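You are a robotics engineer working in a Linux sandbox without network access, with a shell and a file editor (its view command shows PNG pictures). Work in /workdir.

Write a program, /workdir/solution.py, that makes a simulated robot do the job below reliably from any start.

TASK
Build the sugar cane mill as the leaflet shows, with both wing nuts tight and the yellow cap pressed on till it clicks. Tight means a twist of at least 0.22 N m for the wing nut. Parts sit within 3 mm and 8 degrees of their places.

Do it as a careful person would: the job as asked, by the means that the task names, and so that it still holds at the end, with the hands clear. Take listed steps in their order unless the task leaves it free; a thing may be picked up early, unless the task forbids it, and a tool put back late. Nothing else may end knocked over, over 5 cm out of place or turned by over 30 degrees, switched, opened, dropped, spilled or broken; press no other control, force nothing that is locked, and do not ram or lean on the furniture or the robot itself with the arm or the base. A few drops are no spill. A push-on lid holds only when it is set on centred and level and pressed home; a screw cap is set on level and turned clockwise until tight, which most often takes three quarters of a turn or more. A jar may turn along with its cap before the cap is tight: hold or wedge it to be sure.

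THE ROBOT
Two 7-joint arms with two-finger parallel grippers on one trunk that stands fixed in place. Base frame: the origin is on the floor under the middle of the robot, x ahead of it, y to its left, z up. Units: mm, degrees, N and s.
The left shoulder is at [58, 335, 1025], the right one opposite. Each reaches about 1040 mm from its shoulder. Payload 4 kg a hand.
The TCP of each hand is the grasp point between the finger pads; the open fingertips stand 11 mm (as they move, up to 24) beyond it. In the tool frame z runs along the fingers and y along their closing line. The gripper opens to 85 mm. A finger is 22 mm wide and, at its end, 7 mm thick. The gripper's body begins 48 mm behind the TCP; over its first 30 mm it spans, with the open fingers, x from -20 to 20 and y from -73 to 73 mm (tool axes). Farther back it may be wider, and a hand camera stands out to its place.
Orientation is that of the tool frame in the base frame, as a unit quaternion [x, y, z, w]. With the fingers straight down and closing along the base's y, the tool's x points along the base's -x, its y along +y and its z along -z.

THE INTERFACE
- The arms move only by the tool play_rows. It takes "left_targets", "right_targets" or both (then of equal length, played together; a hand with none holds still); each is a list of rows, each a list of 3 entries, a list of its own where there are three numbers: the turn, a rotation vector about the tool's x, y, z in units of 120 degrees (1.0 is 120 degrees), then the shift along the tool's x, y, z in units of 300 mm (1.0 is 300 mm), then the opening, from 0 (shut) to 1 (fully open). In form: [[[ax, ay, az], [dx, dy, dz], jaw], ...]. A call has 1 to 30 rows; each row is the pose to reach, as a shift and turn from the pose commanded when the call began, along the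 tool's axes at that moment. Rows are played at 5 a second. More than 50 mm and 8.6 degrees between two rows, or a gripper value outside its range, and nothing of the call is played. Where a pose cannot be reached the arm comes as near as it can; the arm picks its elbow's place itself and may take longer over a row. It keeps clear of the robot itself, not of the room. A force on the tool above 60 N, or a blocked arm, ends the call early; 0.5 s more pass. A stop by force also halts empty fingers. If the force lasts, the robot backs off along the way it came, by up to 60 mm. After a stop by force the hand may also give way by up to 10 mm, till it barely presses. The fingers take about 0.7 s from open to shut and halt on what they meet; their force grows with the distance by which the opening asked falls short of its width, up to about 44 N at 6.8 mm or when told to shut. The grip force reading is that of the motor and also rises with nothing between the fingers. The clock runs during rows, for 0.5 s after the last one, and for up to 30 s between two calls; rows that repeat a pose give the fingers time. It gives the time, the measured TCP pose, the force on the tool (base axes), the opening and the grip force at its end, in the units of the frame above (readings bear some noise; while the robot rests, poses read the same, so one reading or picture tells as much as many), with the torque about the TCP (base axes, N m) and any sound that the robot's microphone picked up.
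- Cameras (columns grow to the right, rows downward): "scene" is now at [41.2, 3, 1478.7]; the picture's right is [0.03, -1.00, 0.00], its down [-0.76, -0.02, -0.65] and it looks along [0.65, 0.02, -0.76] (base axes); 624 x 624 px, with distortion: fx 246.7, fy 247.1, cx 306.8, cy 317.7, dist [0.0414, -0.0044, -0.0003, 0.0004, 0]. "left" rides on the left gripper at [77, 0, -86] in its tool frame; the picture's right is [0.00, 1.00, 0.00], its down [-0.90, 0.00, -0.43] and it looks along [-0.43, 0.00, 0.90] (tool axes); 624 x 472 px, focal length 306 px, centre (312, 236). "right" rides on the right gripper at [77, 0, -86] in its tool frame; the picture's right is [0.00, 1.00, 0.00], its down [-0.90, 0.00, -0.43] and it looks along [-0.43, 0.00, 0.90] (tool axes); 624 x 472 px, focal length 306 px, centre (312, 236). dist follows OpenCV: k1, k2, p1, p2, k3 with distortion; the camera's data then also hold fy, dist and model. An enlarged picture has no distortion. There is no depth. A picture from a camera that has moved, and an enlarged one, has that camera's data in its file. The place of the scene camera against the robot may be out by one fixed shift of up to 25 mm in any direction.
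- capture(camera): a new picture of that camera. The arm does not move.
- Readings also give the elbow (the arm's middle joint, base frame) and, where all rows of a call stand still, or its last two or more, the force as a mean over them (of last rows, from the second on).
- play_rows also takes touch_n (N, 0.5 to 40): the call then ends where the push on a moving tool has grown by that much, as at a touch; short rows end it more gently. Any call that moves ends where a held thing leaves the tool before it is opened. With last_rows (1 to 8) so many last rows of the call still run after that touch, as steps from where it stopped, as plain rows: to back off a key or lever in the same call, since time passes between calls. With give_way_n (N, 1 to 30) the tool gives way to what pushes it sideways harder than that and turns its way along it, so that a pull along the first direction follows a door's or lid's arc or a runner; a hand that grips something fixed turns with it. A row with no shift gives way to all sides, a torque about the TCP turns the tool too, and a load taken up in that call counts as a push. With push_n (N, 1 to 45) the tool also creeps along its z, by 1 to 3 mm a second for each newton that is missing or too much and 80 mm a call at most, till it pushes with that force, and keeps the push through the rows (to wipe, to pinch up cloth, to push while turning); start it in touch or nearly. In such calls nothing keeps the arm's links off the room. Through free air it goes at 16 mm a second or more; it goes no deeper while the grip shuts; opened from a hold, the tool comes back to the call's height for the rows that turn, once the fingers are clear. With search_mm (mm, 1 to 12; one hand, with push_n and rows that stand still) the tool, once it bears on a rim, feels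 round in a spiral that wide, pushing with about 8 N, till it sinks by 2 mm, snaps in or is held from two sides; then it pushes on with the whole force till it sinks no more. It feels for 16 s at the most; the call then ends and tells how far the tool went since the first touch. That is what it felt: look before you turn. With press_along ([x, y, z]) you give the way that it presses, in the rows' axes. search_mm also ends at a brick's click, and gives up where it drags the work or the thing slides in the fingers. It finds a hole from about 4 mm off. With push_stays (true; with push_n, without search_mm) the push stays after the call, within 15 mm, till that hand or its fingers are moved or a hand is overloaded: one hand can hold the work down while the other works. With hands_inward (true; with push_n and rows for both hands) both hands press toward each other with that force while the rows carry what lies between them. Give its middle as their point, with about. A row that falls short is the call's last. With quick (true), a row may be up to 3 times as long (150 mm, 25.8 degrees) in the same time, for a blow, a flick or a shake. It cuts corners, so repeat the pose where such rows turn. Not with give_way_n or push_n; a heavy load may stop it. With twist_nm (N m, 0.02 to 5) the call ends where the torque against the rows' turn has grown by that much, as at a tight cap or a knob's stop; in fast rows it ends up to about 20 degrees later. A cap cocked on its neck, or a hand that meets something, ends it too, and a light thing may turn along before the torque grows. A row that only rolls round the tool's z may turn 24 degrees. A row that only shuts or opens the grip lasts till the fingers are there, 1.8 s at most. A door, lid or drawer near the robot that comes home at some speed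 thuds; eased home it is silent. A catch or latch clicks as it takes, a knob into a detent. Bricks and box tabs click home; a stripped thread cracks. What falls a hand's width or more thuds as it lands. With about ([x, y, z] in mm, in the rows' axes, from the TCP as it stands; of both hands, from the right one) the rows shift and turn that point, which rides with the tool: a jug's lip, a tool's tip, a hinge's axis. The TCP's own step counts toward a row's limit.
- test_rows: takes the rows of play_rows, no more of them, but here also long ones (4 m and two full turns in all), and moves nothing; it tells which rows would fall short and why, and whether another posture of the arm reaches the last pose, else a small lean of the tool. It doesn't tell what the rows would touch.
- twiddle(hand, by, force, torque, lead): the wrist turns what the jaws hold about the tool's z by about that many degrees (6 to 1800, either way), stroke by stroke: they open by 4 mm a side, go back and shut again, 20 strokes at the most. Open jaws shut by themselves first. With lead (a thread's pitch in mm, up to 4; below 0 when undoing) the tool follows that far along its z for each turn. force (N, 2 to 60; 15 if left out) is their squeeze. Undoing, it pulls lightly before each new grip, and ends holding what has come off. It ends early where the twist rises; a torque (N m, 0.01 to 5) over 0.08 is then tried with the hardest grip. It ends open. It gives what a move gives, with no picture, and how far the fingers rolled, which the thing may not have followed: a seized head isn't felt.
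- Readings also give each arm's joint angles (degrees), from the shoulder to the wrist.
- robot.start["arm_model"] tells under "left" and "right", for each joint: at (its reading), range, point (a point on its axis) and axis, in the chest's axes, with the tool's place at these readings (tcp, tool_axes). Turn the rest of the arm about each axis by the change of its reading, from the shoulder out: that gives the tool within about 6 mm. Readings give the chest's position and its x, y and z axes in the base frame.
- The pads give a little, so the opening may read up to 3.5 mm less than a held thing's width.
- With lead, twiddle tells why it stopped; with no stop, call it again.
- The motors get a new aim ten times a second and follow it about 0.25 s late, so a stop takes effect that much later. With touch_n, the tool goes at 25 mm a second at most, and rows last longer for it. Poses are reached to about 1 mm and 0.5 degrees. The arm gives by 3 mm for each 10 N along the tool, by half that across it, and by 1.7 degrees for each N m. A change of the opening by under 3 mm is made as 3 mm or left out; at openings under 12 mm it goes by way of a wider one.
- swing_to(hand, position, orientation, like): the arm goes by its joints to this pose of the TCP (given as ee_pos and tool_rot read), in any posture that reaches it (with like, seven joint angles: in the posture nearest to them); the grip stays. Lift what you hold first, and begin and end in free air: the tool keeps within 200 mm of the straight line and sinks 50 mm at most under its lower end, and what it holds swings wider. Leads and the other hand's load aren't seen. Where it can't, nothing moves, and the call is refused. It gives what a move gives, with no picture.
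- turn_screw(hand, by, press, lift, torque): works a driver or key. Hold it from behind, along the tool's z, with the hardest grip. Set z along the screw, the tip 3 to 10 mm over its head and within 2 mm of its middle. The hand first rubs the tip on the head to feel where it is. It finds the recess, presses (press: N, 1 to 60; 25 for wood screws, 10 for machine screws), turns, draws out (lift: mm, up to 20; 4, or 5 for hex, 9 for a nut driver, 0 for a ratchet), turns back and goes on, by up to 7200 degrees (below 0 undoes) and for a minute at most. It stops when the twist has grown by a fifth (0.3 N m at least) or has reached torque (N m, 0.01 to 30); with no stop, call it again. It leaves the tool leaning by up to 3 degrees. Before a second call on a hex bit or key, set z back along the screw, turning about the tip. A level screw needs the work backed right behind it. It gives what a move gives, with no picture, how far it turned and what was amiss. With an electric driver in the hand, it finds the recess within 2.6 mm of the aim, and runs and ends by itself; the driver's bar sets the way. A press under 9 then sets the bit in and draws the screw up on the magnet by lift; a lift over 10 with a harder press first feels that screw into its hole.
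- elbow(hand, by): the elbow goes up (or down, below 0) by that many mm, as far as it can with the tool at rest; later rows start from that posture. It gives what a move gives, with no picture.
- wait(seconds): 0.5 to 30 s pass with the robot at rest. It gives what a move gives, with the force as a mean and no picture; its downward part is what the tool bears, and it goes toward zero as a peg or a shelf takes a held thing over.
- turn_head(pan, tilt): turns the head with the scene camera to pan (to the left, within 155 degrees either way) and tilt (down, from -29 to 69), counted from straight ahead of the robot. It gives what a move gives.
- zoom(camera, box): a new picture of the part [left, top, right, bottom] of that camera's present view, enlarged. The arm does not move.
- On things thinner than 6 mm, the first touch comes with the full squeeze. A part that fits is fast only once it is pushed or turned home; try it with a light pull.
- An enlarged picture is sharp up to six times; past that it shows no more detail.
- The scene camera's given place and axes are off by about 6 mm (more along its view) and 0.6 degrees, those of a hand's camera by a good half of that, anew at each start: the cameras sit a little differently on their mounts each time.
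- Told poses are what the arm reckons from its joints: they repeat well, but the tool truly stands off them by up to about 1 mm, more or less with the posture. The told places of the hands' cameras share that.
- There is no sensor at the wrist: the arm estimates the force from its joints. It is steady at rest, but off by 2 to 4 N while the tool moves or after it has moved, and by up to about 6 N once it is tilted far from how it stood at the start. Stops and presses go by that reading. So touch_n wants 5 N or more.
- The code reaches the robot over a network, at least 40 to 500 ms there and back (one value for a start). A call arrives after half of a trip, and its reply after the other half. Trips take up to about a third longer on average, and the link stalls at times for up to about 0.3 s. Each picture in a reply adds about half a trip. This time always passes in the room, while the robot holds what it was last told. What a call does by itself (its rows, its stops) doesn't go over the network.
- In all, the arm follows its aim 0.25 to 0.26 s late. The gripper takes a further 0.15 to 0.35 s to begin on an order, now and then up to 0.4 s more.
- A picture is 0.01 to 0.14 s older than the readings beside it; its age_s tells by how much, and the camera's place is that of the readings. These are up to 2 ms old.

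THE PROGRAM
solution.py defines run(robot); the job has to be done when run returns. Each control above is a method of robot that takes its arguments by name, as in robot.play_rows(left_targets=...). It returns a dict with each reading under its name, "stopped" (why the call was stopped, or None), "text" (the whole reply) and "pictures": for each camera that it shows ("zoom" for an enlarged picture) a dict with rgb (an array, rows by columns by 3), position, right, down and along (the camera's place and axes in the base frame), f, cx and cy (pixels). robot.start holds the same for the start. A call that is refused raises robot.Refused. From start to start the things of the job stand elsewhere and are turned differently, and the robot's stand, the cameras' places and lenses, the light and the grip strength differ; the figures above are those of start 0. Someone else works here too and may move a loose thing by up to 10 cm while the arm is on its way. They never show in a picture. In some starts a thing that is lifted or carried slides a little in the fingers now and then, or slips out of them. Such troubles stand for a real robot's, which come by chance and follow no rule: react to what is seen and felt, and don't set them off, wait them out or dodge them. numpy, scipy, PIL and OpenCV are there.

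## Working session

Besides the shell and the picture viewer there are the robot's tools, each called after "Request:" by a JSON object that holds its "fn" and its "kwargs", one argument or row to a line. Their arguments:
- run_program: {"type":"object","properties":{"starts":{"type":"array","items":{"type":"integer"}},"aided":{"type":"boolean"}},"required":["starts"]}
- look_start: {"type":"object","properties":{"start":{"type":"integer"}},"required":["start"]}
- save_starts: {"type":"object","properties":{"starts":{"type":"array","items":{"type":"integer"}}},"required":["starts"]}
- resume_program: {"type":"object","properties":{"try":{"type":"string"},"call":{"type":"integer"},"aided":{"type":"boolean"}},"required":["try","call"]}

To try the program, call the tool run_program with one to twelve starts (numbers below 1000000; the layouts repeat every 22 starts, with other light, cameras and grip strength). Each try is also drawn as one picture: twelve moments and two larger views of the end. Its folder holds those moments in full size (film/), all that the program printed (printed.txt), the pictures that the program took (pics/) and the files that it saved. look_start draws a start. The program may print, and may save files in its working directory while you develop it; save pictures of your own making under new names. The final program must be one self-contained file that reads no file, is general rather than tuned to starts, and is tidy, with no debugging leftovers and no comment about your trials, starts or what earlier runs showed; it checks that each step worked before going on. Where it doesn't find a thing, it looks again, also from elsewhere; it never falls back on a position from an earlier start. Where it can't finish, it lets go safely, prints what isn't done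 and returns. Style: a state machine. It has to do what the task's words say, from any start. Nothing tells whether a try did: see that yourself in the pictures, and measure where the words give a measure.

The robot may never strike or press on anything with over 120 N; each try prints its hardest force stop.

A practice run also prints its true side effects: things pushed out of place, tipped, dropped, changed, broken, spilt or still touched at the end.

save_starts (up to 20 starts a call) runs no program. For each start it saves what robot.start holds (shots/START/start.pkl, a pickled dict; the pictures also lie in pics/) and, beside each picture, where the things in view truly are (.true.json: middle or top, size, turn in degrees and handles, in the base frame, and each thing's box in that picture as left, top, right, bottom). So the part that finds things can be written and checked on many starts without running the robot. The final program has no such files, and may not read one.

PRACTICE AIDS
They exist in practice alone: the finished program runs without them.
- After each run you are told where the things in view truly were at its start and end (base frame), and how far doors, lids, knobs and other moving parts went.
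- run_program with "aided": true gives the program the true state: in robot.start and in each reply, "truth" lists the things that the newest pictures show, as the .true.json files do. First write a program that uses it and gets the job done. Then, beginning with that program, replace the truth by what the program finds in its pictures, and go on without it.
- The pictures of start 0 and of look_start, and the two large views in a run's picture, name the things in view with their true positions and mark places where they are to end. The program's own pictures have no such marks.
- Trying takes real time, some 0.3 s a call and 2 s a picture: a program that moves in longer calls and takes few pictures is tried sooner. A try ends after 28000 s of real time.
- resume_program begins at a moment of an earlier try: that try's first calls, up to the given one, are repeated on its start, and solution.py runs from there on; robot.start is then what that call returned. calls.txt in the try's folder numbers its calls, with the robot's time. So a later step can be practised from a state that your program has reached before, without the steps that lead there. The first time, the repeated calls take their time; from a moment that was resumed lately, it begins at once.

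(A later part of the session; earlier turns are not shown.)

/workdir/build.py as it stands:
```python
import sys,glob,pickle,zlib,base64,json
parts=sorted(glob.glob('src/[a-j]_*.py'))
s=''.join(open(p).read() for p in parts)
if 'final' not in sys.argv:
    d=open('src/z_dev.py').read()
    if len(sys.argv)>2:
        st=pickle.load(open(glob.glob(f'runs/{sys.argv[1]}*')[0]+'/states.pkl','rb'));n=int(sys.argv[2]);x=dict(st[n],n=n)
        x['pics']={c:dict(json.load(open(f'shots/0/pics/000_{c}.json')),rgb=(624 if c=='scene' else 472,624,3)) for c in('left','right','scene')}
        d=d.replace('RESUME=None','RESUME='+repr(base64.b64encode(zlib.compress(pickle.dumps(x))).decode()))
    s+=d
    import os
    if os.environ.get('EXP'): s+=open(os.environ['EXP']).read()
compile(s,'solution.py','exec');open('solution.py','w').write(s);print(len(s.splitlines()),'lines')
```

```bash
cd /workdir && cat src/j_*.py; cat lg.py ins.py ed.py dev.py off.py
```

```text
# ------------------------------------------------------------------ the job

PROBES = ((0, 0), (1.8, 0), (-1.8, 0), (0, 1.8), (0, -1.8), (3.6, 0), (-3.6, 0))
LEANS = {BUSH: 1.5, LONG_ROLLER: 2.0, SHORT_ROLLER: 2.0, BEAM: 3.0}


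class Job:
    """A state machine: each state does one thing, checks it, and names the next state."""

    def __init__(self, robot):
        self.scout = Scout(robot)
        self.open_seats, self.faults = leaflet_seats(), []
        self.bench = self.planner = self.plan = self.load = self.inspected = self.last_seen = None
        self.setbacks = self.rounds = self.probes = self.presses = 0
        self.idle_twists = []

    def run(self):
        state = self.survey
        while state:
            try:
                state = state()
            except Trouble as trouble:
                state = self.setback(trouble, state)
        for seat in self.open_seats:
            print(f"Not done: step {int(seat.step)}, the {seat.kind.name} is not mounted.")
        for fault in self.faults:
            print(f"Not done: {fault}.")

    def setback(self, trouble, state):
        """Chooses the state that deals with a step that did not work."""
        self.setbacks += 1
        self.inspected, load = None, self.load
        if state == self.finish:
            return None
        if state in (self.survey, self.put_aside) or self.setbacks > 12:
            self.faults.append(str(trouble))
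            return self.finish
        if state in (self.screw, self.tighten) or state == self.regrip and not isinstance(trouble, Dropped):
            return self.regrip
        if isinstance(trouble, Dropped) or load and load.gripped and load.arm.opening < load.grip.width - 8:
            return self.lose
        if state in (self.approach, self.grasp):
            self.plan.arm.shunned.append(self.plan.pick.tool)
        elif load and load.gripped:
            load.arm.shunned.append(load.berth)
        return self.put_aside if load and load.gripped else self.choose

    # Finding and taking a part.

    def survey(self):
        self.scout.survey()
        self.bench = self.scout.bench
        self.planner = Planner(self.scout.arms, self.bench)
        self.scout.search(PARTS + (HOLDER,))
        return self.choose

    def choose(self):
        """Plans the next move of the leaflet's present step."""
        self.load = None
        if not self.open_seats:
            return self.finish
        seats = [seat for seat in self.open_seats if seat.step == self.open_seats[0].step]
        kinds = {seat.kind for seat in seats}
        self.scout.search(kinds, self.last_seen)
        things, self.last_seen = [thing for thing in self.bench.loose() if thing.kind in kinds], None
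        self.plan = self.planner.plan(things, seats)
        if self.plan:
            return self.grasp if self.plan.at_hand and self.plan.thing is self.inspected else self.approach
        for thing in things:
            self.last_seen = thing.middle
            self.bench.things.remove(thing)
        self.setbacks += 4
        raise Trouble(f"no {seats[0].kind.name} was found where a hand can take it")

    def approach(self):
        """Goes above the part and looks whether it is still there, and how it lies."""
        arm, thing, bench = self.plan.arm, self.plan.thing, self.bench
        self.rounds += 1
        if self.rounds > 25:
            raise Trouble(f"the {thing.kind.name} could not be got at")
        self.scout.make_room(arm)
        self.scout.travel(arm, self.plan.hover, min(self.plan.pick.opening + 24, FULL_OPENING))
        view, self.last_seen = arm.look(), thing.middle
        bench.scan(view)
        self.inspected = bench.inspect(view, thing) if thing in bench.things else None
        if not self.inspected and thing in bench.things:
            bench.things.remove(thing)
            arm.shunned.append(self.plan.pick.tool)
        return self.choose

    def grasp(self):
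        plan, self.inspected = self.plan, None
        arm, pick, name = plan.arm, plan.pick, plan.thing.kind.name
        arm.glide(plan.hover, opening=pick.opening)
        if arm.feel(pick.tool, 8.0, step=5.0) and arm.pose[2, 3] > pick.tool[2, 3] + 2.5:
            arm.rise(HOVER)
            raise Trouble(f"the fingers met something above the {name}")
        arm.jaws(0)
        if not -5 < arm.opening - pick.grip.width < 2.5:
            arm.jaws(pick.opening)
            arm.rise(HOVER)
            raise Trouble(f"the fingers did not get hold of the {name}")
        load = self.load = Load(self.bench, plan)
        load.bind(plan.goal, plan.put.tool, plan.seat or self.planner.hole(load.kind, plan.goal), plan.put.opening)
        with contextlib.suppress(Misheld):
            load.measure(resting=True)
        out, arm.sounds = self.planner.way_out(load.thing), ""
        if out[:3, 3].any():
            arm.glide(shift(z=1.5) @ out @ arm.pose, step=12)
            load.origin = out @ load.origin
        return self.carry if load.seat else self.set_down

    def put_aside(self):
        """Finds a free place for a part that cannot be mounted as it is held."""
        load, arm = self.load, self.load.arm
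        arm.rise(30)
        load.thing.pose = arm.pose @ load.held
        berth = self.planner.refuge(arm, load.thing, load.held, load.origin)
        if berth is None:
            raise Trouble(f"there is no place to put the {load.kind.name} down")
        load.bind(berth @ load.held, berth, self.planner.hole(load.kind, berth @ load.held), round(arm.opening) + 10)
        return self.carry if load.seat else self.set_down

    def set_down(self):
        load, held = self.load, self.load.held
        load.carry_to(load.aim)
        with contextlib.suppress(Misheld):
            load.measure()
        if np.isinf(load.arm.strain(load.aim)) or self.bench.relief(load.thing).rise(load.aim, hand_skin(load.opening), 2) > 1:
            load.held = held
        load.go_to(max(load.height, 20))
        load.go_to(20)
        load.lower(-12, 7.0)
        load.thing.pose = load.target
        load.let_go()
        load.arm.rise(HOVER)
        return self.choose

    def lose(self):
        """The part has slipped out: it is forgotten, so that it will be looked for."""
        load = self.load
        self.last_seen = load.arm.pose[:3, 3]
        self.bench.things.remove(load.thing)
        load.let_go()
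        return self.choose

    # Mounting it.

    def carry(self):
        """Takes the part to beside its seat, and measures both."""
        load, self.probes, self.presses = self.load, 0, 0
        load.carry_to(load.stand_off())
        load.measure()
        load.measure_seat()
        if load.kind is GEAR and load.seat.y:
            load.measure_middle_gear()
        return self.insert

    def insert(self):
        """Brings the part over its seat, looks whether it has slid meanwhile, and lowers it in.
        If it meets a rim, the next try is a little to one side."""
        load, seat, offset = self.load, self.load.seat, PROBES[self.probes]
        load.take_aim(offset)
        load.carry_to(shift(z=seat.entry) @ load.aim)
        load.go_to(seat.entry + 8)
        load.measure()
        load.take_aim(offset)
        load.go_to(seat.entry + 4)
        if not seat.keyed or self.mesh():
            height = load.lower(-4)
            if seat.kind is NUT and height < seat.entry + 2.5:
                self.idle_twists = []
                return self.screw
            if seat.kind is BUSH and height < 7:
                load.arm.press()
                return self.release
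            if height < (6.5 if seat.kind is CAP else 4.5):
                return self.release
        self.probes += 1
        if self.probes == len(PROBES):
            raise Trouble(f"the {seat.kind.name} does not go into its place")
        return self.insert

    def mesh(self):
        """Sets a gear or the crank on its square, and turns it as the leaflet shows or into mesh with the middle gear."""
        load, seat, mill = self.load, self.load.seat, self.bench.mill
        engaged = 13.5 if seat.y else 4.0
        if load.lower(engaged) > engaged + 3.5:
            return False
        spin = yaw_of(inv(mill @ seat.pose) @ load.target)
        angle = wrap(-spin - yaw_of(inv(mill) @ self.bench.part_at(0, GEAR).pose), 30) if seat.y else wrap(-spin, seat.period)
        if abs(angle) > 1:
            angles = np.linspace(0, angle, int(abs(angle) / 4) + 2)[1:]
            load.turn(angles, 0 * angles)
            load.target = load.target @ turn("z", angle)
        return True

    def screw(self):
        """Gives the nut a stroke along its thread, as far as the wrist goes or until it resists."""
        load, arm, first = self.load, self.load.arm, not self.idle_twists
        room = arm.heading(arm.pose) - bearing(load.target[:3, 3] - arm.shoulder) + 103
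        angles = -np.arange(6, room, 6)
        resists = room > 6 and load.turn(angles, PITCH * angles / 360 - 1.2 * first, twist_nm=0.5)
        return self.tighten if resists and not first else self.regrip

    def regrip(self):
        """Lets go, looks whether the nut sits on its stud, swings back and takes it again between its wings."""
        load, arm, axis = self.load, self.load.arm, self.load.socket[:3, 3]
        load.let_go(54)
        self.idle_twists.append(arm.read("ft_torque")[2])
        if len(self.idle_twists) > 22:
            raise Trouble("the wing nut does not get tight")
        on_stud = pose([*axis[:2], max(load.thing.pose[2, 3], axis[2])]) @ turn("z", yaw_of(load.thing.pose))
        fit = load.observe(on_stud, 45)
        if fit.score < 0.5 or np.hypot(*(fit.pose - on_stud)[:2, 3]) > 3.5 or lean_of(fit.pose) > 8:
            raise Dropped("the wing nut is not on its stud")
        wound, start = bearing(axis - arm.shoulder) + 60, arm.pose
        goal = hand_pose(axis + (fingertip(18) + 3.5) * UP, wound + wrap(yaw_of(fit.pose) - wound, 180))
        arm.run(paced([arm.blend(start, goal, share) for share in np.linspace(0, 1, 9)], 48))
        arm.jaws(0)
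        load.thing.pose = pose(on_stud[:3, 3]) @ turn("z", yaw_of(fit.pose))
        load.held, load.target = inv(arm.pose) @ load.thing.pose, load.socket
        if abs(arm.opening - 18) > 2:
            raise Trouble("the fingers did not get hold of the wing nut")
        return self.screw

    def tighten(self):
        """Turns on in small steps, and reads the twist at rest, where it is more exact than in a stroke."""
        load, twists = self.load, []
        for _ in range(9):
            load.turn([-1.5, -3.0], [0, 0])
            twists.append(load.arm.read("ft_torque")[2] - np.mean(self.idle_twists))
            if len(twists) > 1 and np.mean(twists[-2:]) > 0.42:
                return self.release
            if len(twists) > 4 and max(twists[-2:]) < 0.2:
                break
        return self.screw

    def release(self):
        load = self.load
        load.target = load.socket @ turn("z", yaw_of(inv(load.socket) @ load.arm.pose @ load.held))
        load.thing.pose = load.target
        load.let_go()
        load.arm.rise(HOVER)
        return self.press_home if load.kind is CAP else self.check

    def press_home(self):
        """Presses on a cap or bush with the fingertips; on its high side if it leans."""
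        load, place = self.load, self.load.thing.pose
        self.presses += 1
        askew = load.kind is BUSH and lean_of(place) > 1.5
        aside = -11.5 * unit(place[:3, 2] * [1, 1, 0]) if askew else 0
        arm, touch = self.scout.poke(apply(place, load.kind.height * UP) + aside, 16 * (load.kind is BUSH and not askew))
        arm.press()
        arm.glide(shift(z=12) @ touch)
        arm.glide(shift(z=HOVER) @ touch, opening=round(load.grip.width) + 20)
        arm.sounds, load.arm = load.arm.sounds * (arm is not load.arm) + arm.sounds, arm
        return self.check

    def check(self):
        """Looks, if need be from several sides, whether the part sits in its seat; the cap has to have clicked."""
        load, seat, thing, arm = self.load, self.load.seat, self.load.thing, self.load.arm
        spin, hover = 35 if seat.kind is NUT else 7, arm.pose
        fit = load.observe(load.target, spin)
        for other in (swivel(shift(z=15) @ hover, load.target[:3, 3], angle) for angle in (25, -25, 50, -50)):
            if fit.score < 0.55 and np.isfinite(arm.strain(other)):
                self.scout.travel(arm, other)
                fit = max(fit, load.observe(load.target, spin), key=lambda fit: fit.score)
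        if fit.score < 0.42:
            raise Dropped(f"the {seat.kind.name} is not seen in its place")
        off, thing.pose = inv(load.target) @ fit.pose, fit.pose
        highest, steepest = (0.9, 0.8) if seat.kind is BUSH and not self.presses else (2.8, LEANS.get(seat.kind, 5.0))
        seated = off[2, 3] < highest and lean_of(off) < steepest and np.hypot(*off[:2, 3]) < 3.2
        if not seated or seat.kind is CAP and not arm.clicked:
            if seat.kind in (BUSH, CAP) and self.presses < 4:
                return self.press_home
            raise Trouble(f"the {seat.kind.name} does not sit in its place")
        return self.book if seat.step else self.choose

    def book(self):
        """Notes the part as mounted."""
        seat, thing = self.load.seat, self.load.thing
        place = self.bench.mill @ seat.pose
        thing.seat, thing.pose = seat, place @ turn("z", yaw_of(inv(place) @ thing.pose))
        if seat.keyed:
            shaft = self.bench.part_at(seat.y, *ROLLERS)
            shaft.pose = pose(shaft.pose[:3, 3], thing.pose[:3, :3])
        self.open_seats.remove(seat)
        self.setbacks = self.rounds = 0
        for arm in self.scout.arms:
            arm.shunned.clear()
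        return self.choose

    def finish(self):
        """Sets down whatever is held, and takes the hands away."""
        if load := self.load:
            with contextlib.suppress(Trouble):
                if load.gripped:
                    load.arm.feel(shift(z=self.bench.level - load.arm.pose[2, 3]) @ load.arm.pose, 7.0)
            load.let_go()
        if self.planner:
            self.scout.make_room(None)


def run(robot):
    Job(robot).run()
import sys,glob,re
# lg.py run from to [all]
f=glob.glob(f'runs/{sys.argv[1]}*')[0]+'/log.txt';a,b=int(sys.argv[2]),int(sys.argv[3]);full=len(sys.argv)>4;ins=False
for l in open(f):
    try: n=int(l[:4])
    except: print(l.rstrip());continue
    if 'inspect' in l: ins=1;continue
    if ins and 'fit' in l:
        ins+=1
        if ins>(4 if full else 2): continue
    else: ins=False
    if not a<=n<=b or re.search(r'scan $|CHOOSE|TAKE_AIM|missing \[\]|RELEASE|CHECK|  lower|APPROACH|CARRY',l): continue
    if not full and re.search(r' [lr] (play_|elbow)',l) and not re.search('stopped|click|thud|crack|push_n',l): continue
    if 'J' not in sys.argv: l=l.split('| J')[0]
    l=re.sub(r'np.float64\(([-\d.]+)\)',r'\1',l);l=re.sub(r'stopped in row (\d+) \(\w+ hand\): the (\w+) on.*?(?=\[|$)',r'STOP\1 \2 ',l);l=re.sub(r' +',' ',l).replace('[ ','[').replace("'",'')
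    print(l.rstrip()[:230])
import sys,glob,re
import numpy as np
# ins.py run-prefix [bad] : one line per insertion
for d in sorted(glob.glob(f'runs/{sys.argv[1]}*')):
    L=open(d+'/log.txt').read().splitlines();print(d)
    plan='';i=0
    def vec(l): return np.array(re.findall(r'\[([-\d. ]+)\]',l)[0].split(),float)
    for i,l in enumerate(L):
        if '  plan' in l: plan=re.search(r'(left|right) w (\d+) tilt (-?\d+)',l)
        if 'INSERT' in l:
            site=[x for x in L[max(i-4,0):i] if 'fit site' in x]
            s=site[-1].split('fit site')[1] if site else ''
            out=[];before=None;res=''
            for x in L[i+1:i+26]:
                if re.search('RELEASE|SCREW|setback',x):
                    res='BLOCKED' if 'setback' in x else '';break
                if re.search(r' [lr] play_',x):
                    if 'touch_n' in x:
                        p=vec(x);out.append('d%s F%s'%((p-before)[:2].round(1),re.search(r'F (\[.*?\])',x).group(1))+('T' if 'stopped' in x else ''))
                    elif not out: before=vec(x)
                if '->' in x: out.append('h'+x.split('->')[1].strip())
            if not res:
                for k,x in enumerate(L[i+1:i+45]):
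                    if 'CHECK' in x:
                        f=[y for y in L[i+k+2:i+k+4] if 'fit' in y];res='chk '+' / '.join(re.sub(r'.*fit [a-z ]+','',y) for y in f)+(' BAD' if 'setback' in L[i+k+4] else '');break
                    if 'SCREW' in x: break
            if len(sys.argv)>2 and not re.search('BLOCKED|BAD',res): continue
            t='%s %s %s%s site%s %s %s'%(l[:4],l.split('INSERT')[1].strip()[:7],plan.group(1)[0],plan.group(3),s,' '.join(out[-4:]),res)
            print(re.sub(r'-?0\.(?=[ \]])','0',re.sub(r' +',' ',t)).replace('[ ','[').replace(' ]',']').replace(' 0 0 0]',']'))
def sub(f,a,b):
    f='/workdir/src/'+f if '/' not in f else f
    s=open(f).read();assert s.count(a)==1,(f,a[:60],s.count(a));open(f,'w').write(s.replace(a,b))
def between(f,a,b,new):
    f='/workdir/src/'+f
    s=open(f).read();assert s.count(a)==1,(f,a,s.count(a));i=s.index(a);j=s.index(b,i+1) if b else len(s);open(f,'w').write(s[:i]+new+s[j:])
import json,pickle,glob,os,sys
import numpy as np, cv2
np.set_printoptions(precision=2,suppress=True,linewidth=170)
def load(*names):
    g=sys._getframe(1).f_globals
    for n in names: exec(compile(open(f'/workdir/src/{n}.py').read(),f'/workdir/src/{n}.py','exec'),g)
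def pic(path):
    path=path.replace('.png','')
    d=json.load(open(path+'.json')); d['rgb']=cv2.imread(path+'.png')[...,::-1].copy(); return d
def overlay(view,items,k=2,others=(),crop=None):
    im=cv2.resize(view.rgb,None,fx=k,fy=k,interpolation=cv2.INTER_CUBIC)
    im=(255*(im/255.)**0.7).astype(np.uint8)
    allp=[]
    for n,(shape,place) in enumerate(items):
        p,t=view.edges(shape,place,others,most=99999)
        uv=(view.project(p@place[:3,:3].T+place[:3,3])+0.5)*k-0.5
        allp.append(uv)
        for u,v in uv: cv2.circle(im,(int(round(u*16)),int(round(v*16))),16,[(0,255,255),(255,0,255),(255,255,0),(255,128,0)][n%4],-1,cv2.LINE_AA,4)
    if crop is not None and len(np.vstack(allp)):
        a=np.vstack(allp);lo=np.maximum(a.min(0)-crop,0).astype(int);hi=(a.max(0)+crop).astype(int);im=im[lo[1]:hi[1],lo[0]:hi[0]]
    return im
def tile(ims,out,cols,size=None):
    if size: ims=[cv2.resize(i,None,fx=min(size[0]/i.shape[1],size[1]/i.shape[0]),fy=min(size[0]/i.shape[1],size[1]/i.shape[0]),interpolation=cv2.INTER_AREA) for i in ims]
    w=max(i.shape[1] for i in ims);h=max(i.shape[0] for i in ims);rows=(len(ims)+cols-1)//cols
    S=np.zeros((h*rows,w*cols,3),np.uint8)
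    for k,i in enumerate(ims): S[(k//cols)*h:(k//cols)*h+i.shape[0],(k%cols)*w:(k%cols)*w+i.shape[1]]=i
    cv2.imwrite(out,S[...,::-1])
def callpics(run):
    d=glob.glob(f'/workdir/runs/{run}*')[0]
    calls=[int(l.split()[0]) for l in open(d+'/calls.txt') if l.split()[-1] in('zoom','capture')]
    fs=sorted((f for f in glob.glob(d+'/pics/*.png') if not os.path.basename(f).startswith('000')),key=lambda f:int(os.path.basename(f).split('_')[0]))
    return dict(zip(calls[len(calls)-len(fs):],fs))
def show(run,ns,cols=3,size=(500,380),out='/tmp/a.png'):
    P=callpics(run);ims=[]
    for n in ns:
        im=np.ascontiguousarray((255*(pic(P[n])['rgb']/255.)**0.7).astype(np.uint8));cv2.putText(im,str(n),(5,25),0,0.9,(255,255,0),2);ims.append(im)
    tile(ims,out,cols,size)
from dev import *
import re
load('a_geom','b_models','c_vision','d_colour','e_motion','f_bench','g_plan','h_scout','i_load','j_job')
START=pickle.load(open('shots/0/start.pkl','rb'))
def rdir(run): return glob.glob(f'runs/{run}*')[0]
def state(run,n):
    S=pickle.load(open(rdir(run)+'/states.pkl','rb'));d=S[max(k for k in S if k<=n)]
    b=Bench(d['mill']);b.fixtures=[(LEAFLET.shape,p) for p in d['fix']];seats=leaflet_seats();b.open=list(seats)
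    for nm,p,k in d['things']:
        t=Thing([q for q in PARTS+(HOLDER,) if q.name==nm][0],p);b.things.append(t)
        if k is not None: t.seat=seats[k];b.open.remove(t.seat)
    b.d=d;b.arms=[Arm(None,h,START) for h in('left','right')];return b
def hview(run,n,b=None,sag=True):
    b=b or state(run,n);p=pic(callpics(run)[n]);last={}
    for l in open(rdir(run)+'/log.txt'):
        m=re.match(r' *(\d+) +[\d.]+ +([lr]) \w+ \d+ .*?\[([-\d. ]+)\] w([\d.]+)',l)
        if m and int(m.group(1))<=n: last[m.group(2)]=(np.array(m.group(3).split(),float),float(m.group(4)))
    s=min(last,key=lambda s:np.linalg.norm(last[s][0]-p['position']));i='lr'.index(s)
    v=View(p,b.d['mounts'][i]);g=b.d.get('sag',(0,0))[i]*sag
    v.pose,v.tool=shift(z=-g)@v.pose,shift(z=-g)@v.told@inv(CAMERA_MOUNT);v.opening=last[s][1]
    v.blockers=[(finger_shape(round(v.opening)),v.tool),(PALM,v.tool)];return v
```

```bash
cd /workdir && python build.py
```

```text
2277 lines
```

Request:
{"fn": "run_program", "kwargs": {
  "starts": [2,3,5,6,10,11,14,16]
}}

```text
start 2: the program ran to its end; ended at 1019 s after 311 calls; force stops 0; side effects: none; picture: runs/022_start2/film.png
truly, at the start (base frame, mm): brass bush middle [767.0, 142.0, 729.0], turned -108.0 degrees; short roller middle [808.0, 470.0, 782.0], turned 122.0 degrees; red gear wheel middle [642.0, -229.0, 731.0], turned -31.0 degrees; brass bush middle [794.0, -325.0, 729.0], turned 52.0 degrees; long drive roller middle [462.0, 440.0, 745.0], turned 89.0 degrees; red gear wheel middle [784.0, -188.0, 731.0], turned -139.0 degrees; brass bush middle [468.0, -50.0, 729.0], turned -21.0 degrees; short roller middle [735.0, 41.0, 782.0], turned -112.0 degrees; red gear wheel middle [512.0, -418.0, 731.0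], turned 64.0 degrees; cane guide middle [589.0, 302.0, 759.0], turned 0.0 degrees; top beam middle [534.0, 56.0, 728.0], turned 89.0 degrees; mill crank middle [635.0, -412.0, 755.0], turned 147.0 degrees; wing nut middle [764.0, 268.0, 730.0], turned -102.0 degrees; wing nut middle [471.0, 220.0, 730.0], turned 111.0 degrees; yellow shaft cap middle [596.0, -307.0, 728.0], turned 11.0 degrees; wooden roller holder middle [590.0, 412.0, 731.0], turned -90.0 degrees
truly, at the end (base frame, mm): brass bush middle [640.0, 94.0, 759.0], turned -78.0 degrees; short roller middle [808.0, 470.0, 782.0], turned 122.0 degrees; red gear wheel middle [642.0, -229.0, 731.0], turned -31.0 degrees; brass bush middle [641.0, 40.0, 760.0], turned 81.0 degrees; long drive roller middle [719.0, 389.0, 745.0], turned -180.0 degrees; red gear wheel middle [784.0, -188.0, 731.0], turned -139.0 degrees; brass bush middle [640.0, -14.0, 760.0], turned -21.0 degrees; short roller middle [735.0, 41.0, 782.0], turned -112.0 degrees; red gear wheel middle [512.0, -418.0, 731.0], turned 64.0 degrees; cane guide middle [589.0, 302.0, 759.0], turned 0.0 degrees; top beam middle [534.0, 56.0, 728.0], turned 89.0 degrees; mill crank middle [635.0, -412.0, 755.0], turned 147.0 degrees; wing nut middle [764.0, 268.0, 730.0], turned -102.0 degrees; wing nut middle [471.0, 220.0, 730.0], turned 111.0 degrees; yellow shaft cap middle [596.0, -307.0, 728.0], turned 11.0 degrees; wooden roller holder middle [590.0, 412.0, 731.0], turned -90.0 degrees
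setback 309 approach the long roller could not be got at
setback 309 approach the long roller could not be got at
setback 309 approach the long roller could not be got at
setback 309 approach the long roller could not be got at
setback 309 approach the long roller could not be got at
setback 309 approach the long roller could not be got at
setback 309 approach the long roller could not be got at
setback 309 approach the long roller could not be got at
setback 309 approach the long roller could not be got at
setback 309 approach the long roller could not be got at
setback 309 approach the long roller could not be got at
setback 309 approach the long roller could not be got at
setback 309 approach the long roller could not be got at
Not done: step 3, the long roller is not mounted.
Not done: step 3, the short roller is not mounted.
Not done: step 3, the short roller is not mounted.
Not done: step 4, the cane guide is not mounted.
Not done: step 5, the top beam is not mounted.
Not done: step 6, the wing nut is not mounted.
Not done: step 6, the wing nut is not mounted.
Not done: step 7, the gear is not mounted.
Not done: step 7, the gear is not mounted.
Not done: step 7, the gear is not mounted.
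Not done: step 8, the crank is not mounted.
Not done: step 9, the cap is not mounted.
Not done: the long roller could not be got at.
end: calls 311 time 1018.4 real 1184 cpu 280

start 3: the program ran to its end; ended at 406 s after 174 calls; force stops 0; side effects: none; picture: runs/022_start3/film.png
truly, at the start (base frame, mm): brass bush middle [765.0, 327.0, 729.0], turned -133.0 degrees; short roller middle [690.0, 267.0, 782.0], turned 160.0 degrees; red gear wheel middle [512.0, 1.0, 731.0], turned 38.0 degrees; brass bush middle [483.0, -248.0, 729.0], turned -123.0 degrees; long drive roller middle [659.0, 451.0, 796.0], turned 27.0 degrees; red gear wheel middle [710.0, -351.0, 731.0], turned -12.0 degrees; brass bush middle [511.0, -134.0, 729.0], turned 68.0 degrees; short roller middle [689.0, 358.0, 782.0], turned -61.0 degrees; red gear wheel middle [583.0, -392.0, 731.0], turned -17.0 degrees; cane guide middle [546.0, 203.0, 759.0], turned 3.0 degrees; top beam middle [777.0, 10.0, 728.0], turned -107.0 degrees; mill crank middle [584.0, -260.0, 755.0], turned 167.0 degrees; wing nut middle [501.0, 85.0, 730.0], turned -116.0 degrees; wing nut middle [517.0, 483.0, 730.0], turned -50.0 degrees; yellow shaft cap middle [845.0, -316.0, 728.0], turned 22.0 degrees
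truly, at the end (base frame, mm): brass bush middle [640.0, 43.0, 759.0], turned -118.0 degrees; short roller middle [620.0, 228.0, 745.0], turned -33.0 degrees; red gear wheel middle [512.0, 1.0, 731.0], turned 38.0 degrees; brass bush middle [640.0, -64.0, 760.0], turned -123.0 degrees; long drive roller middle [640.0, -10.0, 829.0], turned -1.0 degrees; red gear wheel middle [710.0, -351.0, 731.0], turned -12.0 degrees; short roller middle [640.0, 43.0, 815.0], turned -74.0 degrees; red gear wheel middle [583.0, -392.0, 731.0], turned -17.0 degrees; cane guide middle [545.0, 203.0, 759.0], turned 3.0 degrees; top beam middle [777.0, 10.0, 728.0], turned -107.0 degrees; mill crank middle [584.0, -260.0, 755.0], turned 167.0 degrees; wing nut middle [501.0, 85.0, 730.0], turned -116.0 degrees; wing nut middle [517.0, 483.0, 730.0], turned -50.0 degrees; yellow shaft cap middle [845.0, -316.0, 728.0], turned 22.0 degrees; pan support middle [590.0, 870.0, 742.0], turned -94.0 degrees
setback 108 carry stopped in row 10 (left hand): the held thing left the tool; the commanded pose is now the measured one
setback 163 choose no short roller was found where a hand can take it
setback 166 choose no short roller was found where a hand can take it
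setback 172 choose no short roller was found where a hand can take it
Not done: step 3, the short roller is not mounted.
Not done: step 4, the cane guide is not mounted.
Not done: step 5, the top beam is not mounted.
Not done: step 6, the wing nut is not mounted.
Not done: step 6, the wing nut is not mounted.
Not done: step 7, the gear is not mounted.
Not done: step 7, the gear is not mounted.
Not done: step 7, the gear is not mounted.
Not done: step 8, the crank is not mounted.
Not done: step 9, the cap is not mounted.
Not done: no short roller was found where a hand can take it.
end: calls 174 time 406.1 real 640 cpu 138

start 5: the program ran to its end; ended at 1327 s after 514 calls; force stops 0; side effects: none; picture: runs/022_start5/film.png
truly, at the start (base frame, mm): brass bush middle [777.0, 413.0, 729.0], turned 3.0 degrees; short roller middle [755.0, 316.0, 782.0], turned -62.0 degrees; red gear wheel middle [777.0, 6.0, 731.0], turned 87.0 degrees; brass bush middle [500.0, -259.0, 729.0], turned -176.0 degrees; long drive roller middle [702.0, 469.0, 745.0], turned -91.0 degrees; red gear wheel middle [710.0, -207.0, 731.0], turned -139.0 degrees; brass bush middle [591.0, -143.0, 729.0], turned -2.0 degrees; short roller middle [766.0, 206.0, 782.0], turned 157.0 degrees; red gear wheel middle [593.0, -353.0, 731.0], turned 116.0 degrees; cane guide middle [565.0, 355.0, 759.0], turned -1.0 degrees; top beam middle [486.0, 89.0, 728.0], turned -93.0 degrees; mill crank middle [571.0, 135.0, 755.0], turned 102.0 degrees; wing nut middle [486.0, 571.0, 730.0], turned -177.0 degrees; wing nut middle [653.0, 373.0, 730.0], turned -139.0 degrees; yellow shaft cap middle [561.0, -213.0, 728.0], turned -105.0 degrees; wooden roller holder middle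 [565.0, 465.0, 731.0], turned -91.0 degrees
truly, at the end (base frame, mm): short roller middle [640.0, 144.0, 815.0], turned -74.0 degrees; red gear wheel middle [640.0, 90.0, 867.0], turned 91.0 degrees; long drive roller middle [640.0, 90.0, 829.0], turned 95.0 degrees; red gear wheel middle [639.0, 36.0, 867.0], turned -168.0 degrees; short roller middle [640.0, 36.0, 815.0], turned 106.0 degrees; red gear wheel middle [639.0, 145.0, 867.0], turned -165.0 degrees; cane guide middle [597.0, 117.0, 795.0], turned -90.0 degrees; top beam middle [639.0, 90.0, 848.0], turned -90.0 degrees; mill crank middle [684.0, 94.0, 911.0], turned 5.0 degrees; wing nut middle [640.0, 206.0, 866.0], turned 174.0 degrees; wing nut middle [640.0, -26.0, 866.0], turned 154.0 degrees; yellow shaft cap middle [640.0, 90.0, 904.0], turned -30.0 degrees; wooden roller holder middle [565.0, 465.0, 731.0], turned -91.0 degrees
end: calls 514 time 1326.8 real 1735 cpu 206

start 6: the program ran to its end; ended at 9469 s after 3436 calls; force stops 0; side effects: none; picture: runs/022_start6/film.png
truly, at the start (base frame, mm): brass bush middle [713.0, 136.0, 729.0], turned 139.0 degrees; short roller middle [710.0, -75.0, 782.0], turned 10.0 degrees; red gear wheel middle [605.0, -628.0, 731.0], turned 160.0 degrees; brass bush middle [560.0, -209.0, 729.0], turned 110.0 degrees; long drive roller middle [482.0, 207.0, 796.0], turned -87.0 degrees; red gear wheel middle [732.0, -765.0, 731.0], turned 67.0 degrees; brass bush middle [578.0, -472.0, 729.0], turned 51.0 degrees; short roller middle [553.0, -64.0, 782.0], turned -4.0 degrees; red gear wheel middle [507.0, -558.0, 731.0], turned -111.0 degrees; cane guide middle [583.0, 7.0, 759.0], turned -10.0 degrees; top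 beam middle [478.0, -344.0, 728.0], turned -93.0 degrees; mill crank middle [719.0, -332.0, 755.0], turned -52.0 degrees; wing nut middle [779.0, -54.0, 730.0], turned 41.0 degrees; wing nut middle [741.0, -194.0, 730.0], turned -42.0 degrees; wooden roller holder middle [601.0, 116.0, 731.0], turned -100.0 degrees
truly, at the end (base frame, mm): brass bush middle [713.0, 136.0, 729.0], turned 139.0 degrees; short roller middle [710.0, -75.0, 782.0], turned 10.0 degrees; red gear wheel middle [605.0, -628.0, 731.0], turned 160.0 degrees; brass bush middle [641.0, -260.0, 761.0], turned 138.0 degrees; long drive roller middle [482.0, 207.0, 796.0], turned -87.0 degrees; red gear wheel middle [732.0, -765.0, 731.0], turned 67.0 degrees; brass bush middle [578.0, -472.0, 729.0], turned 51.0 degrees; short roller middle [553.0, -64.0, 782.0], turned -4.0 degrees; red gear wheel middle [507.0, -558.0, 731.0], turned -111.0 degrees; cane guide middle [583.0, 7.0, 759.0], turned -10.0 degrees; top beam middle [478.0, -344.0, 728.0], turned -93.0 degrees; mill crank middle [719.0, -332.0, 755.0], turned -52.0 degrees; wing nut middle [779.0, -54.0, 730.0], turned 41.0 degrees; wing nut middle [741.0, -194.0, 730.0], turned -42.0 degrees; yellow shaft cap middle [868.0, -605.0, 728.0], turned 71.0 degrees; pan support middle [590.0, 620.0, 742.0], turned -94.0 degrees
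setback 34 insert stopped in row 6 (right hand): the held thing left the tool; the commanded pose is now the measured one
setback 2496 approach the bush could not be got at
setback 2581 approach the bush could not be got at
setback 2666 approach the bush could not be got at
setback 2751 approach the bush could not be got at
setback 2837 approach the bush could not be got at
setback 2922 approach the bush could not be got at
setback 3008 approach the bush could not be got at
setback 3093 approach the bush could not be got at
setback 3178 approach the bush could not be got at
setback 3263 approach the bush could not be got at
setback 3349 approach the bush could not be got at
setback 3434 approach the bush could not be got at
Not done: step 2, the bush is not mounted.
Not done: step 2, the bush is not mounted.
Not done: step 2, the bush is not mounted.
Not done: step 3, the long roller is not mounted.
Not done: step 3, the short roller is not mounted.
Not done: step 3, the short roller is not mounted.
Not done: step 4, the cane guide is not mounted.
Not done: step 5, the top beam is not mounted.
Not done: step 6, the wing nut is not mounted.
Not done: step 6, the wing nut is not mounted.
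Not done: step 7, the gear is not mounted.
Not done: step 7, the gear is not mounted.
Not done: step 7, the gear is not mounted.
Not done: step 8, the crank is not mounted.
Not done: step 9, the cap is not mounted.
Not done: the bush could not be got at.
end: calls 3436 time 9468.4 real 9167 cpu 2633

start 10: the program ran to its end; ended at 1376 s after 547 calls; force stops 0; side effects: none; picture: runs/022_start10/film.png
truly, at the start (base frame, mm): brass bush middle [665.0, 335.0, 729.0], turned -99.0 degrees; short roller middle [660.0, 274.0, 745.0], turned 83.0 degrees; red gear wheel middle [503.0, -225.0, 731.0], turned -170.0 degrees; brass bush middle [670.0, -376.0, 729.0], turned 134.0 degrees; long drive roller middle [737.0, 355.0, 796.0], turned 11.0 degrees; red gear wheel middle [773.0, -458.0, 731.0], turned 142.0 degrees; brass bush middle [672.0, -455.0, 729.0], turned 19.0 degrees; short roller middle [784.0, 109.0, 782.0], turned -85.0 degrees; red gear wheel middle [517.0, -570.0, 731.0], turned 107.0 degrees; cane guide middle [531.0, 161.0, 759.0], turned -4.0 degrees; top beam middle [525.0, -24.0, 728.0], turned 77.0 degrees; mill crank middle [537.0, -382.0, 755.0], turned -150.0 degrees; wing nut middle [681.0, 170.0, 730.0], turned 145.0 degrees; wing nut middle [457.0, 309.0, 730.0], turned 80.0 degrees; yellow shaft cap middle [657.0, -284.0, 728.0], turned -117.0 degrees; wooden roller holder middle [539.0, 271.0, 731.0], turned -94.0 degrees
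truly, at the end (base frame, mm): short roller middle [641.0, -6.0, 815.0], turned -74.0 degrees; red gear wheel middle [642.0, -60.0, 867.0], turned -179.0 degrees; long drive roller middle [641.0, -60.0, 829.0], turned 0.0 degrees; red gear wheel middle [641.0, -5.0, 867.0], turned -165.0 degrees; short roller middle [641.0, -114.0, 815.0], turned -165.0 degrees; red gear wheel middle [642.0, -113.0, 867.0], turned 105.0 degrees; cane guide middle [598.0, -33.0, 795.0], turned 90.0 degrees; top beam middle [641.0, -60.0, 848.0], turned 90.0 degrees; mill crank middle [686.0, -60.0, 911.0], turned 0.0 degrees; wing nut middle [640.0, 56.0, 866.0], turned 142.0 degrees; wing nut middle [640.0, -176.0, 866.0], turned -158.0 degrees; yellow shaft cap middle [642.0, -60.0, 904.0], turned -124.0 degrees; pan support middle [590.0, 820.0, 742.0], turned -94.0 degrees
end: calls 547 time 1375.6 real 1791 cpu 205

start 11: the program ran to its end; ended at 8737 s after 3701 calls; force stops 0; side effects: none; picture: runs/022_start11/film.png
truly, at the start (base frame, mm): brass bush middle [574.0, 447.0, 729.0], turned -156.0 degrees; short roller middle [658.0, 125.0, 782.0], turned 148.0 degrees; red gear wheel middle [755.0, -246.0, 731.0], turned -158.0 degrees; brass bush middle [629.0, -280.0, 729.0], turned -4.0 degrees; long drive roller middle [713.0, 312.0, 796.0], turned -61.0 degrees; red gear wheel middle [707.0, -482.0, 731.0], turned 52.0 degrees; brass bush middle [669.0, -401.0, 729.0], turned -136.0 degrees; short roller middle [798.0, 187.0, 782.0], turned 144.0 degrees; red gear wheel middle [487.0, -447.0, 731.0], turned 116.0 degrees; cane guide middle [551.0, 144.0, 759.0], turned 2.0 degrees; top beam middle [517.0, -86.0, 728.0], turned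 -109.0 degrees; mill crank middle [517.0, -322.0, 755.0], turned 30.0 degrees; wing nut middle [456.0, 139.0, 730.0], turned -175.0 degrees; wing nut middle [814.0, 370.0, 730.0], turned -173.0 degrees; yellow shaft cap middle [573.0, -491.0, 728.0], turned -22.0 degrees; wooden roller holder middle [547.0, 254.0, 731.0], turned -88.0 degrees
truly, at the end (base frame, mm): brass bush middle [641.0, -6.0, 761.0], turned -156.0 degrees; short roller middle [658.0, 125.0, 782.0], turned 148.0 degrees; red gear wheel middle [755.0, -246.0, 731.0], turned -158.0 degrees; brass bush middle [609.0, -102.0, 773.0], turned 86.0 degrees; long drive roller middle [713.0, 312.0, 796.0], turned -61.0 degrees; red gear wheel middle [707.0, -482.0, 731.0], turned 52.0 degrees; brass bush middle [669.0, -401.0, 729.0], turned -136.0 degrees; short roller middle [798.0, 187.0, 782.0], turned 144.0 degrees; red gear wheel middle [487.0, -447.0, 731.0], turned 116.0 degrees; cane guide middle [551.0, 144.0, 759.0], turned 2.0 degrees; top beam middle [517.0, -86.0, 728.0], turned -109.0 degrees; mill crank middle [517.0, -322.0, 755.0], turned 30.0 degrees; wing nut middle [456.0, 139.0, 730.0], turned -175.0 degrees; wing nut middle [814.0, 370.0, 730.0], turned -173.0 degrees; yellow shaft cap middle [573.0, -491.0, 728.0], turned -22.0 degrees; pan support middle [590.0, 820.0, 742.0], turned -94.0 degrees
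setback 56 carry stopped in row 13 (right hand): the held thing left the tool; the commanded pose is now the measured one
setback 2713 approach the bush could not be got at
setback 2803 approach the bush could not be got at
setback 2892 approach the bush could not be got at
setback 2982 approach the bush could not be got at
setback 3071 approach the bush could not be got at
setback 3161 approach the bush could not be got at
setback 3251 approach the bush could not be got at
setback 3341 approach the bush could not be got at
setback 3430 approach the bush could not be got at
setback 3520 approach the bush could not be got at
setback 3609 approach the bush could not be got at
setback 3699 approach the bush could not be got at
Not done: step 2, the bush is not mounted.
Not done: step 2, the bush is not mounted.
Not done: step 3, the long roller is not mounted.
Not done: step 3, the short roller is not mounted.
Not done: step 3, the short roller is not mounted.
Not done: step 4, the cane guide is not mounted.
Not done: step 5, the top beam is not mounted.
Not done: step 6, the wing nut is not mounted.
Not done: step 6, the wing nut is not mounted.
Not done: step 7, the gear is not mounted.
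Not done: step 7, the gear is not mounted.
Not done: step 7, the gear is not mounted.
Not done: step 8, the crank is not mounted.
Not done: step 9, the cap is not mounted.
Not done: the bush could not be got at.
end: calls 3701 time 8737.2 real 8765 cpu 2536

start 14: the program ran to its end; ended at 10945 s after 3937 calls; force stops 0; side effects: none; picture: runs/022_start14/film.png
truly, at the start (base frame, mm): brass bush middle [751.0, 213.0, 729.0], turned 12.0 degrees; short roller middle [505.0, 95.0, 782.0], turned -18.0 degrees; red gear wheel middle [534.0, -301.0, 731.0], turned 137.0 degrees; brass bush middle [533.0, -105.0, 729.0], turned -35.0 degrees; long drive roller middle [844.0, 411.0, 796.0], turned 105.0 degrees; red gear wheel middle [851.0, -446.0, 731.0], turned -78.0 degrees; brass bush middle [671.0, -354.0, 729.0], turned -133.0 degrees; short roller middle [733.0, 485.0, 782.0], turned -79.0 degrees; red gear wheel middle [595.0, -488.0, 731.0], turned 113.0 degrees; cane guide middle [553.0, 232.0, 759.0], turned -3.0 degrees; top beam middle [760.0, 24.0, 728.0], turned 99.0 degrees; mill crank middle [536.0, -210.0, 755.0], turned -2.0 degrees; wing nut middle [846.0, 273.0, 730.0], turned 125.0 degrees; wing nut middle [477.0, 325.0, 730.0], turned 93.0 degrees; yellow shaft cap middle [696.0, -451.0, 728.0], turned 128.0 degrees; wooden roller holder middle [559.0, 342.0, 731.0], turned -93.0 degrees
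truly, at the end (base frame, mm): brass bush middle [751.0, 213.0, 729.0], turned 12.0 degrees; short roller middle [505.0, 95.0, 782.0], turned -18.0 degrees; red gear wheel middle [534.0, -301.0, 731.0], turned 137.0 degrees; brass bush middle [640.0, -10.0, 760.0], turned -35.0 degrees; long drive roller middle [844.0, 411.0, 796.0], turned 105.0 degrees; red gear wheel middle [851.0, -446.0, 731.0], turned -78.0 degrees; brass bush middle [663.0, -79.0, 770.0], turned 118.0 degrees; short roller middle [733.0, 485.0, 782.0], turned -79.0 degrees; red gear wheel middle [595.0, -488.0, 731.0], turned 113.0 degrees; cane guide middle [553.0, 232.0, 759.0], turned -3.0 degrees; top beam middle [760.0, 24.0, 728.0], turned 99.0 degrees; mill crank middle [536.0, -210.0, 755.0], turned -2.0 degrees; wing nut middle [846.0, 273.0, 730.0], turned 125.0 degrees; wing nut middle [477.0, 325.0, 730.0], turned 93.0 degrees; yellow shaft cap middle [696.0, -451.0, 728.0], turned 128.0 degrees; wooden roller holder middle [559.0, 342.0, 731.0], turned -93.0 degrees
setback 52 insert stopped in row 4 (right hand): the held thing left the tool; the commanded pose is now the measured one
setback 2863 approach the bush could not be got at
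setback 2961 approach the bush could not be got at
setback 3058 approach the bush could not be got at
setback 3156 approach the bush could not be got at
setback 3253 approach the bush could not be got at
setback 3351 approach the bush could not be got at
setback 3448 approach the bush could not be got at
setback 3546 approach the bush could not be got at
setback 3643 approach the bush could not be got at
setback 3740 approach the bush could not be got at
setback 3838 approach the bush could not be got at
setback 3935 approach the bush could not be got at
Not done: step 2, the bush is not mounted.
Not done: step 2, the bush is not mounted.
Not done: step 3, the long roller is not mounted.
Not done: step 3, the short roller is not mounted.
Not done: step 3, the short roller is not mounted.
Not done: step 4, the cane guide is not mounted.
Not done: step 5, the top beam is not mounted.
Not done: step 6, the wing nut is not mounted.
Not done: step 6, the wing nut is not mounted.
Not done: step 7, the gear is not mounted.
Not done: step 7, the gear is not mounted.
Not done: step 7, the gear is not mounted.
Not done: step 8, the crank is not mounted.
Not done: step 9, the cap is not mounted.
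Not done: the bush could not be got at.
end: calls 3937 time 10944.9 real 9867 cpu 2413

start 16: the program ran to its end; ended at 1049 s after 467 calls; force stops 0; side effects: none; picture: runs/022_start16/film.png
truly, at the start (base frame, mm): brass bush middle [681.0, 579.0, 729.0], turned -47.0 degrees; short roller middle [421.0, 656.0, 782.0], turned -105.0 degrees; red gear wheel middle [895.0, 249.0, 731.0], turned 59.0 degrees; brass bush middle [649.0, 538.0, 729.0], turned 10.0 degrees; red gear wheel middle [747.0, 478.0, 731.0], turned 48.0 degrees; brass bush middle [743.0, 274.0, 729.0], turned -141.0 degrees; short roller middle [431.0, 843.0, 782.0], turned 41.0 degrees; red gear wheel middle [764.0, 130.0, 731.0], turned 105.0 degrees; cane guide middle [318.0, 533.0, 759.0], turned 41.0 degrees; top beam middle [460.0, 430.0, 728.0], turned -53.0 degrees; mill crank middle [594.0, 266.0, 755.0], turned -125.0 degrees; wing nut middle [371.0, 812.0, 730.0], turned 80.0 degrees; wing nut middle [481.0, 741.0, 730.0], turned -100.0 degrees; yellow shaft cap middle [917.0, 88.0, 728.0], turned -74.0 degrees; wooden roller holder middle [245.0, 616.0, 731.0], turned -49.0 degrees
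truly, at the end (base frame, mm): short roller middle [528.0, 520.0, 815.0], turned -120.0 degrees; red gear wheel middle [604.0, 443.0, 867.0], turned 59.0 degrees; long drive roller middle [566.0, 481.0, 829.0], turned 45.0 degrees; red gear wheel middle [566.0, 481.0, 867.0], turned 46.0 degrees; short roller middle [604.0, 443.0, 816.0], turned 61.0 degrees; red gear wheel middle [527.0, 519.0, 867.0], turned 149.0 degrees; cane guide middle [517.0, 471.0, 795.0], turned -45.0 degrees; top beam middle [566.0, 481.0, 848.0], turned -45.0 degrees; mill crank middle [598.0, 512.0, 911.0], turned 45.0 degrees; wing nut middle [483.0, 563.0, 866.0], turned 43.0 degrees; wing nut middle [648.0, 399.0, 866.0], turned -157.0 degrees; yellow shaft cap middle [567.0, 481.0, 904.0], turned 31.0 degrees; wooden roller holder middle [245.0, 616.0, 731.0], turned -49.0 degrees
end: calls 467 time 1048.6 real 1460 cpu 193
```

```bash
cd /workdir && ls runs | tail -9 && cat runs/022_start*/printed.txt | grep -c setback
```

```text
021_start8
022_start10
022_start11
022_start14
022_start16
022_start2
022_start3
022_start5
022_start6
56
```

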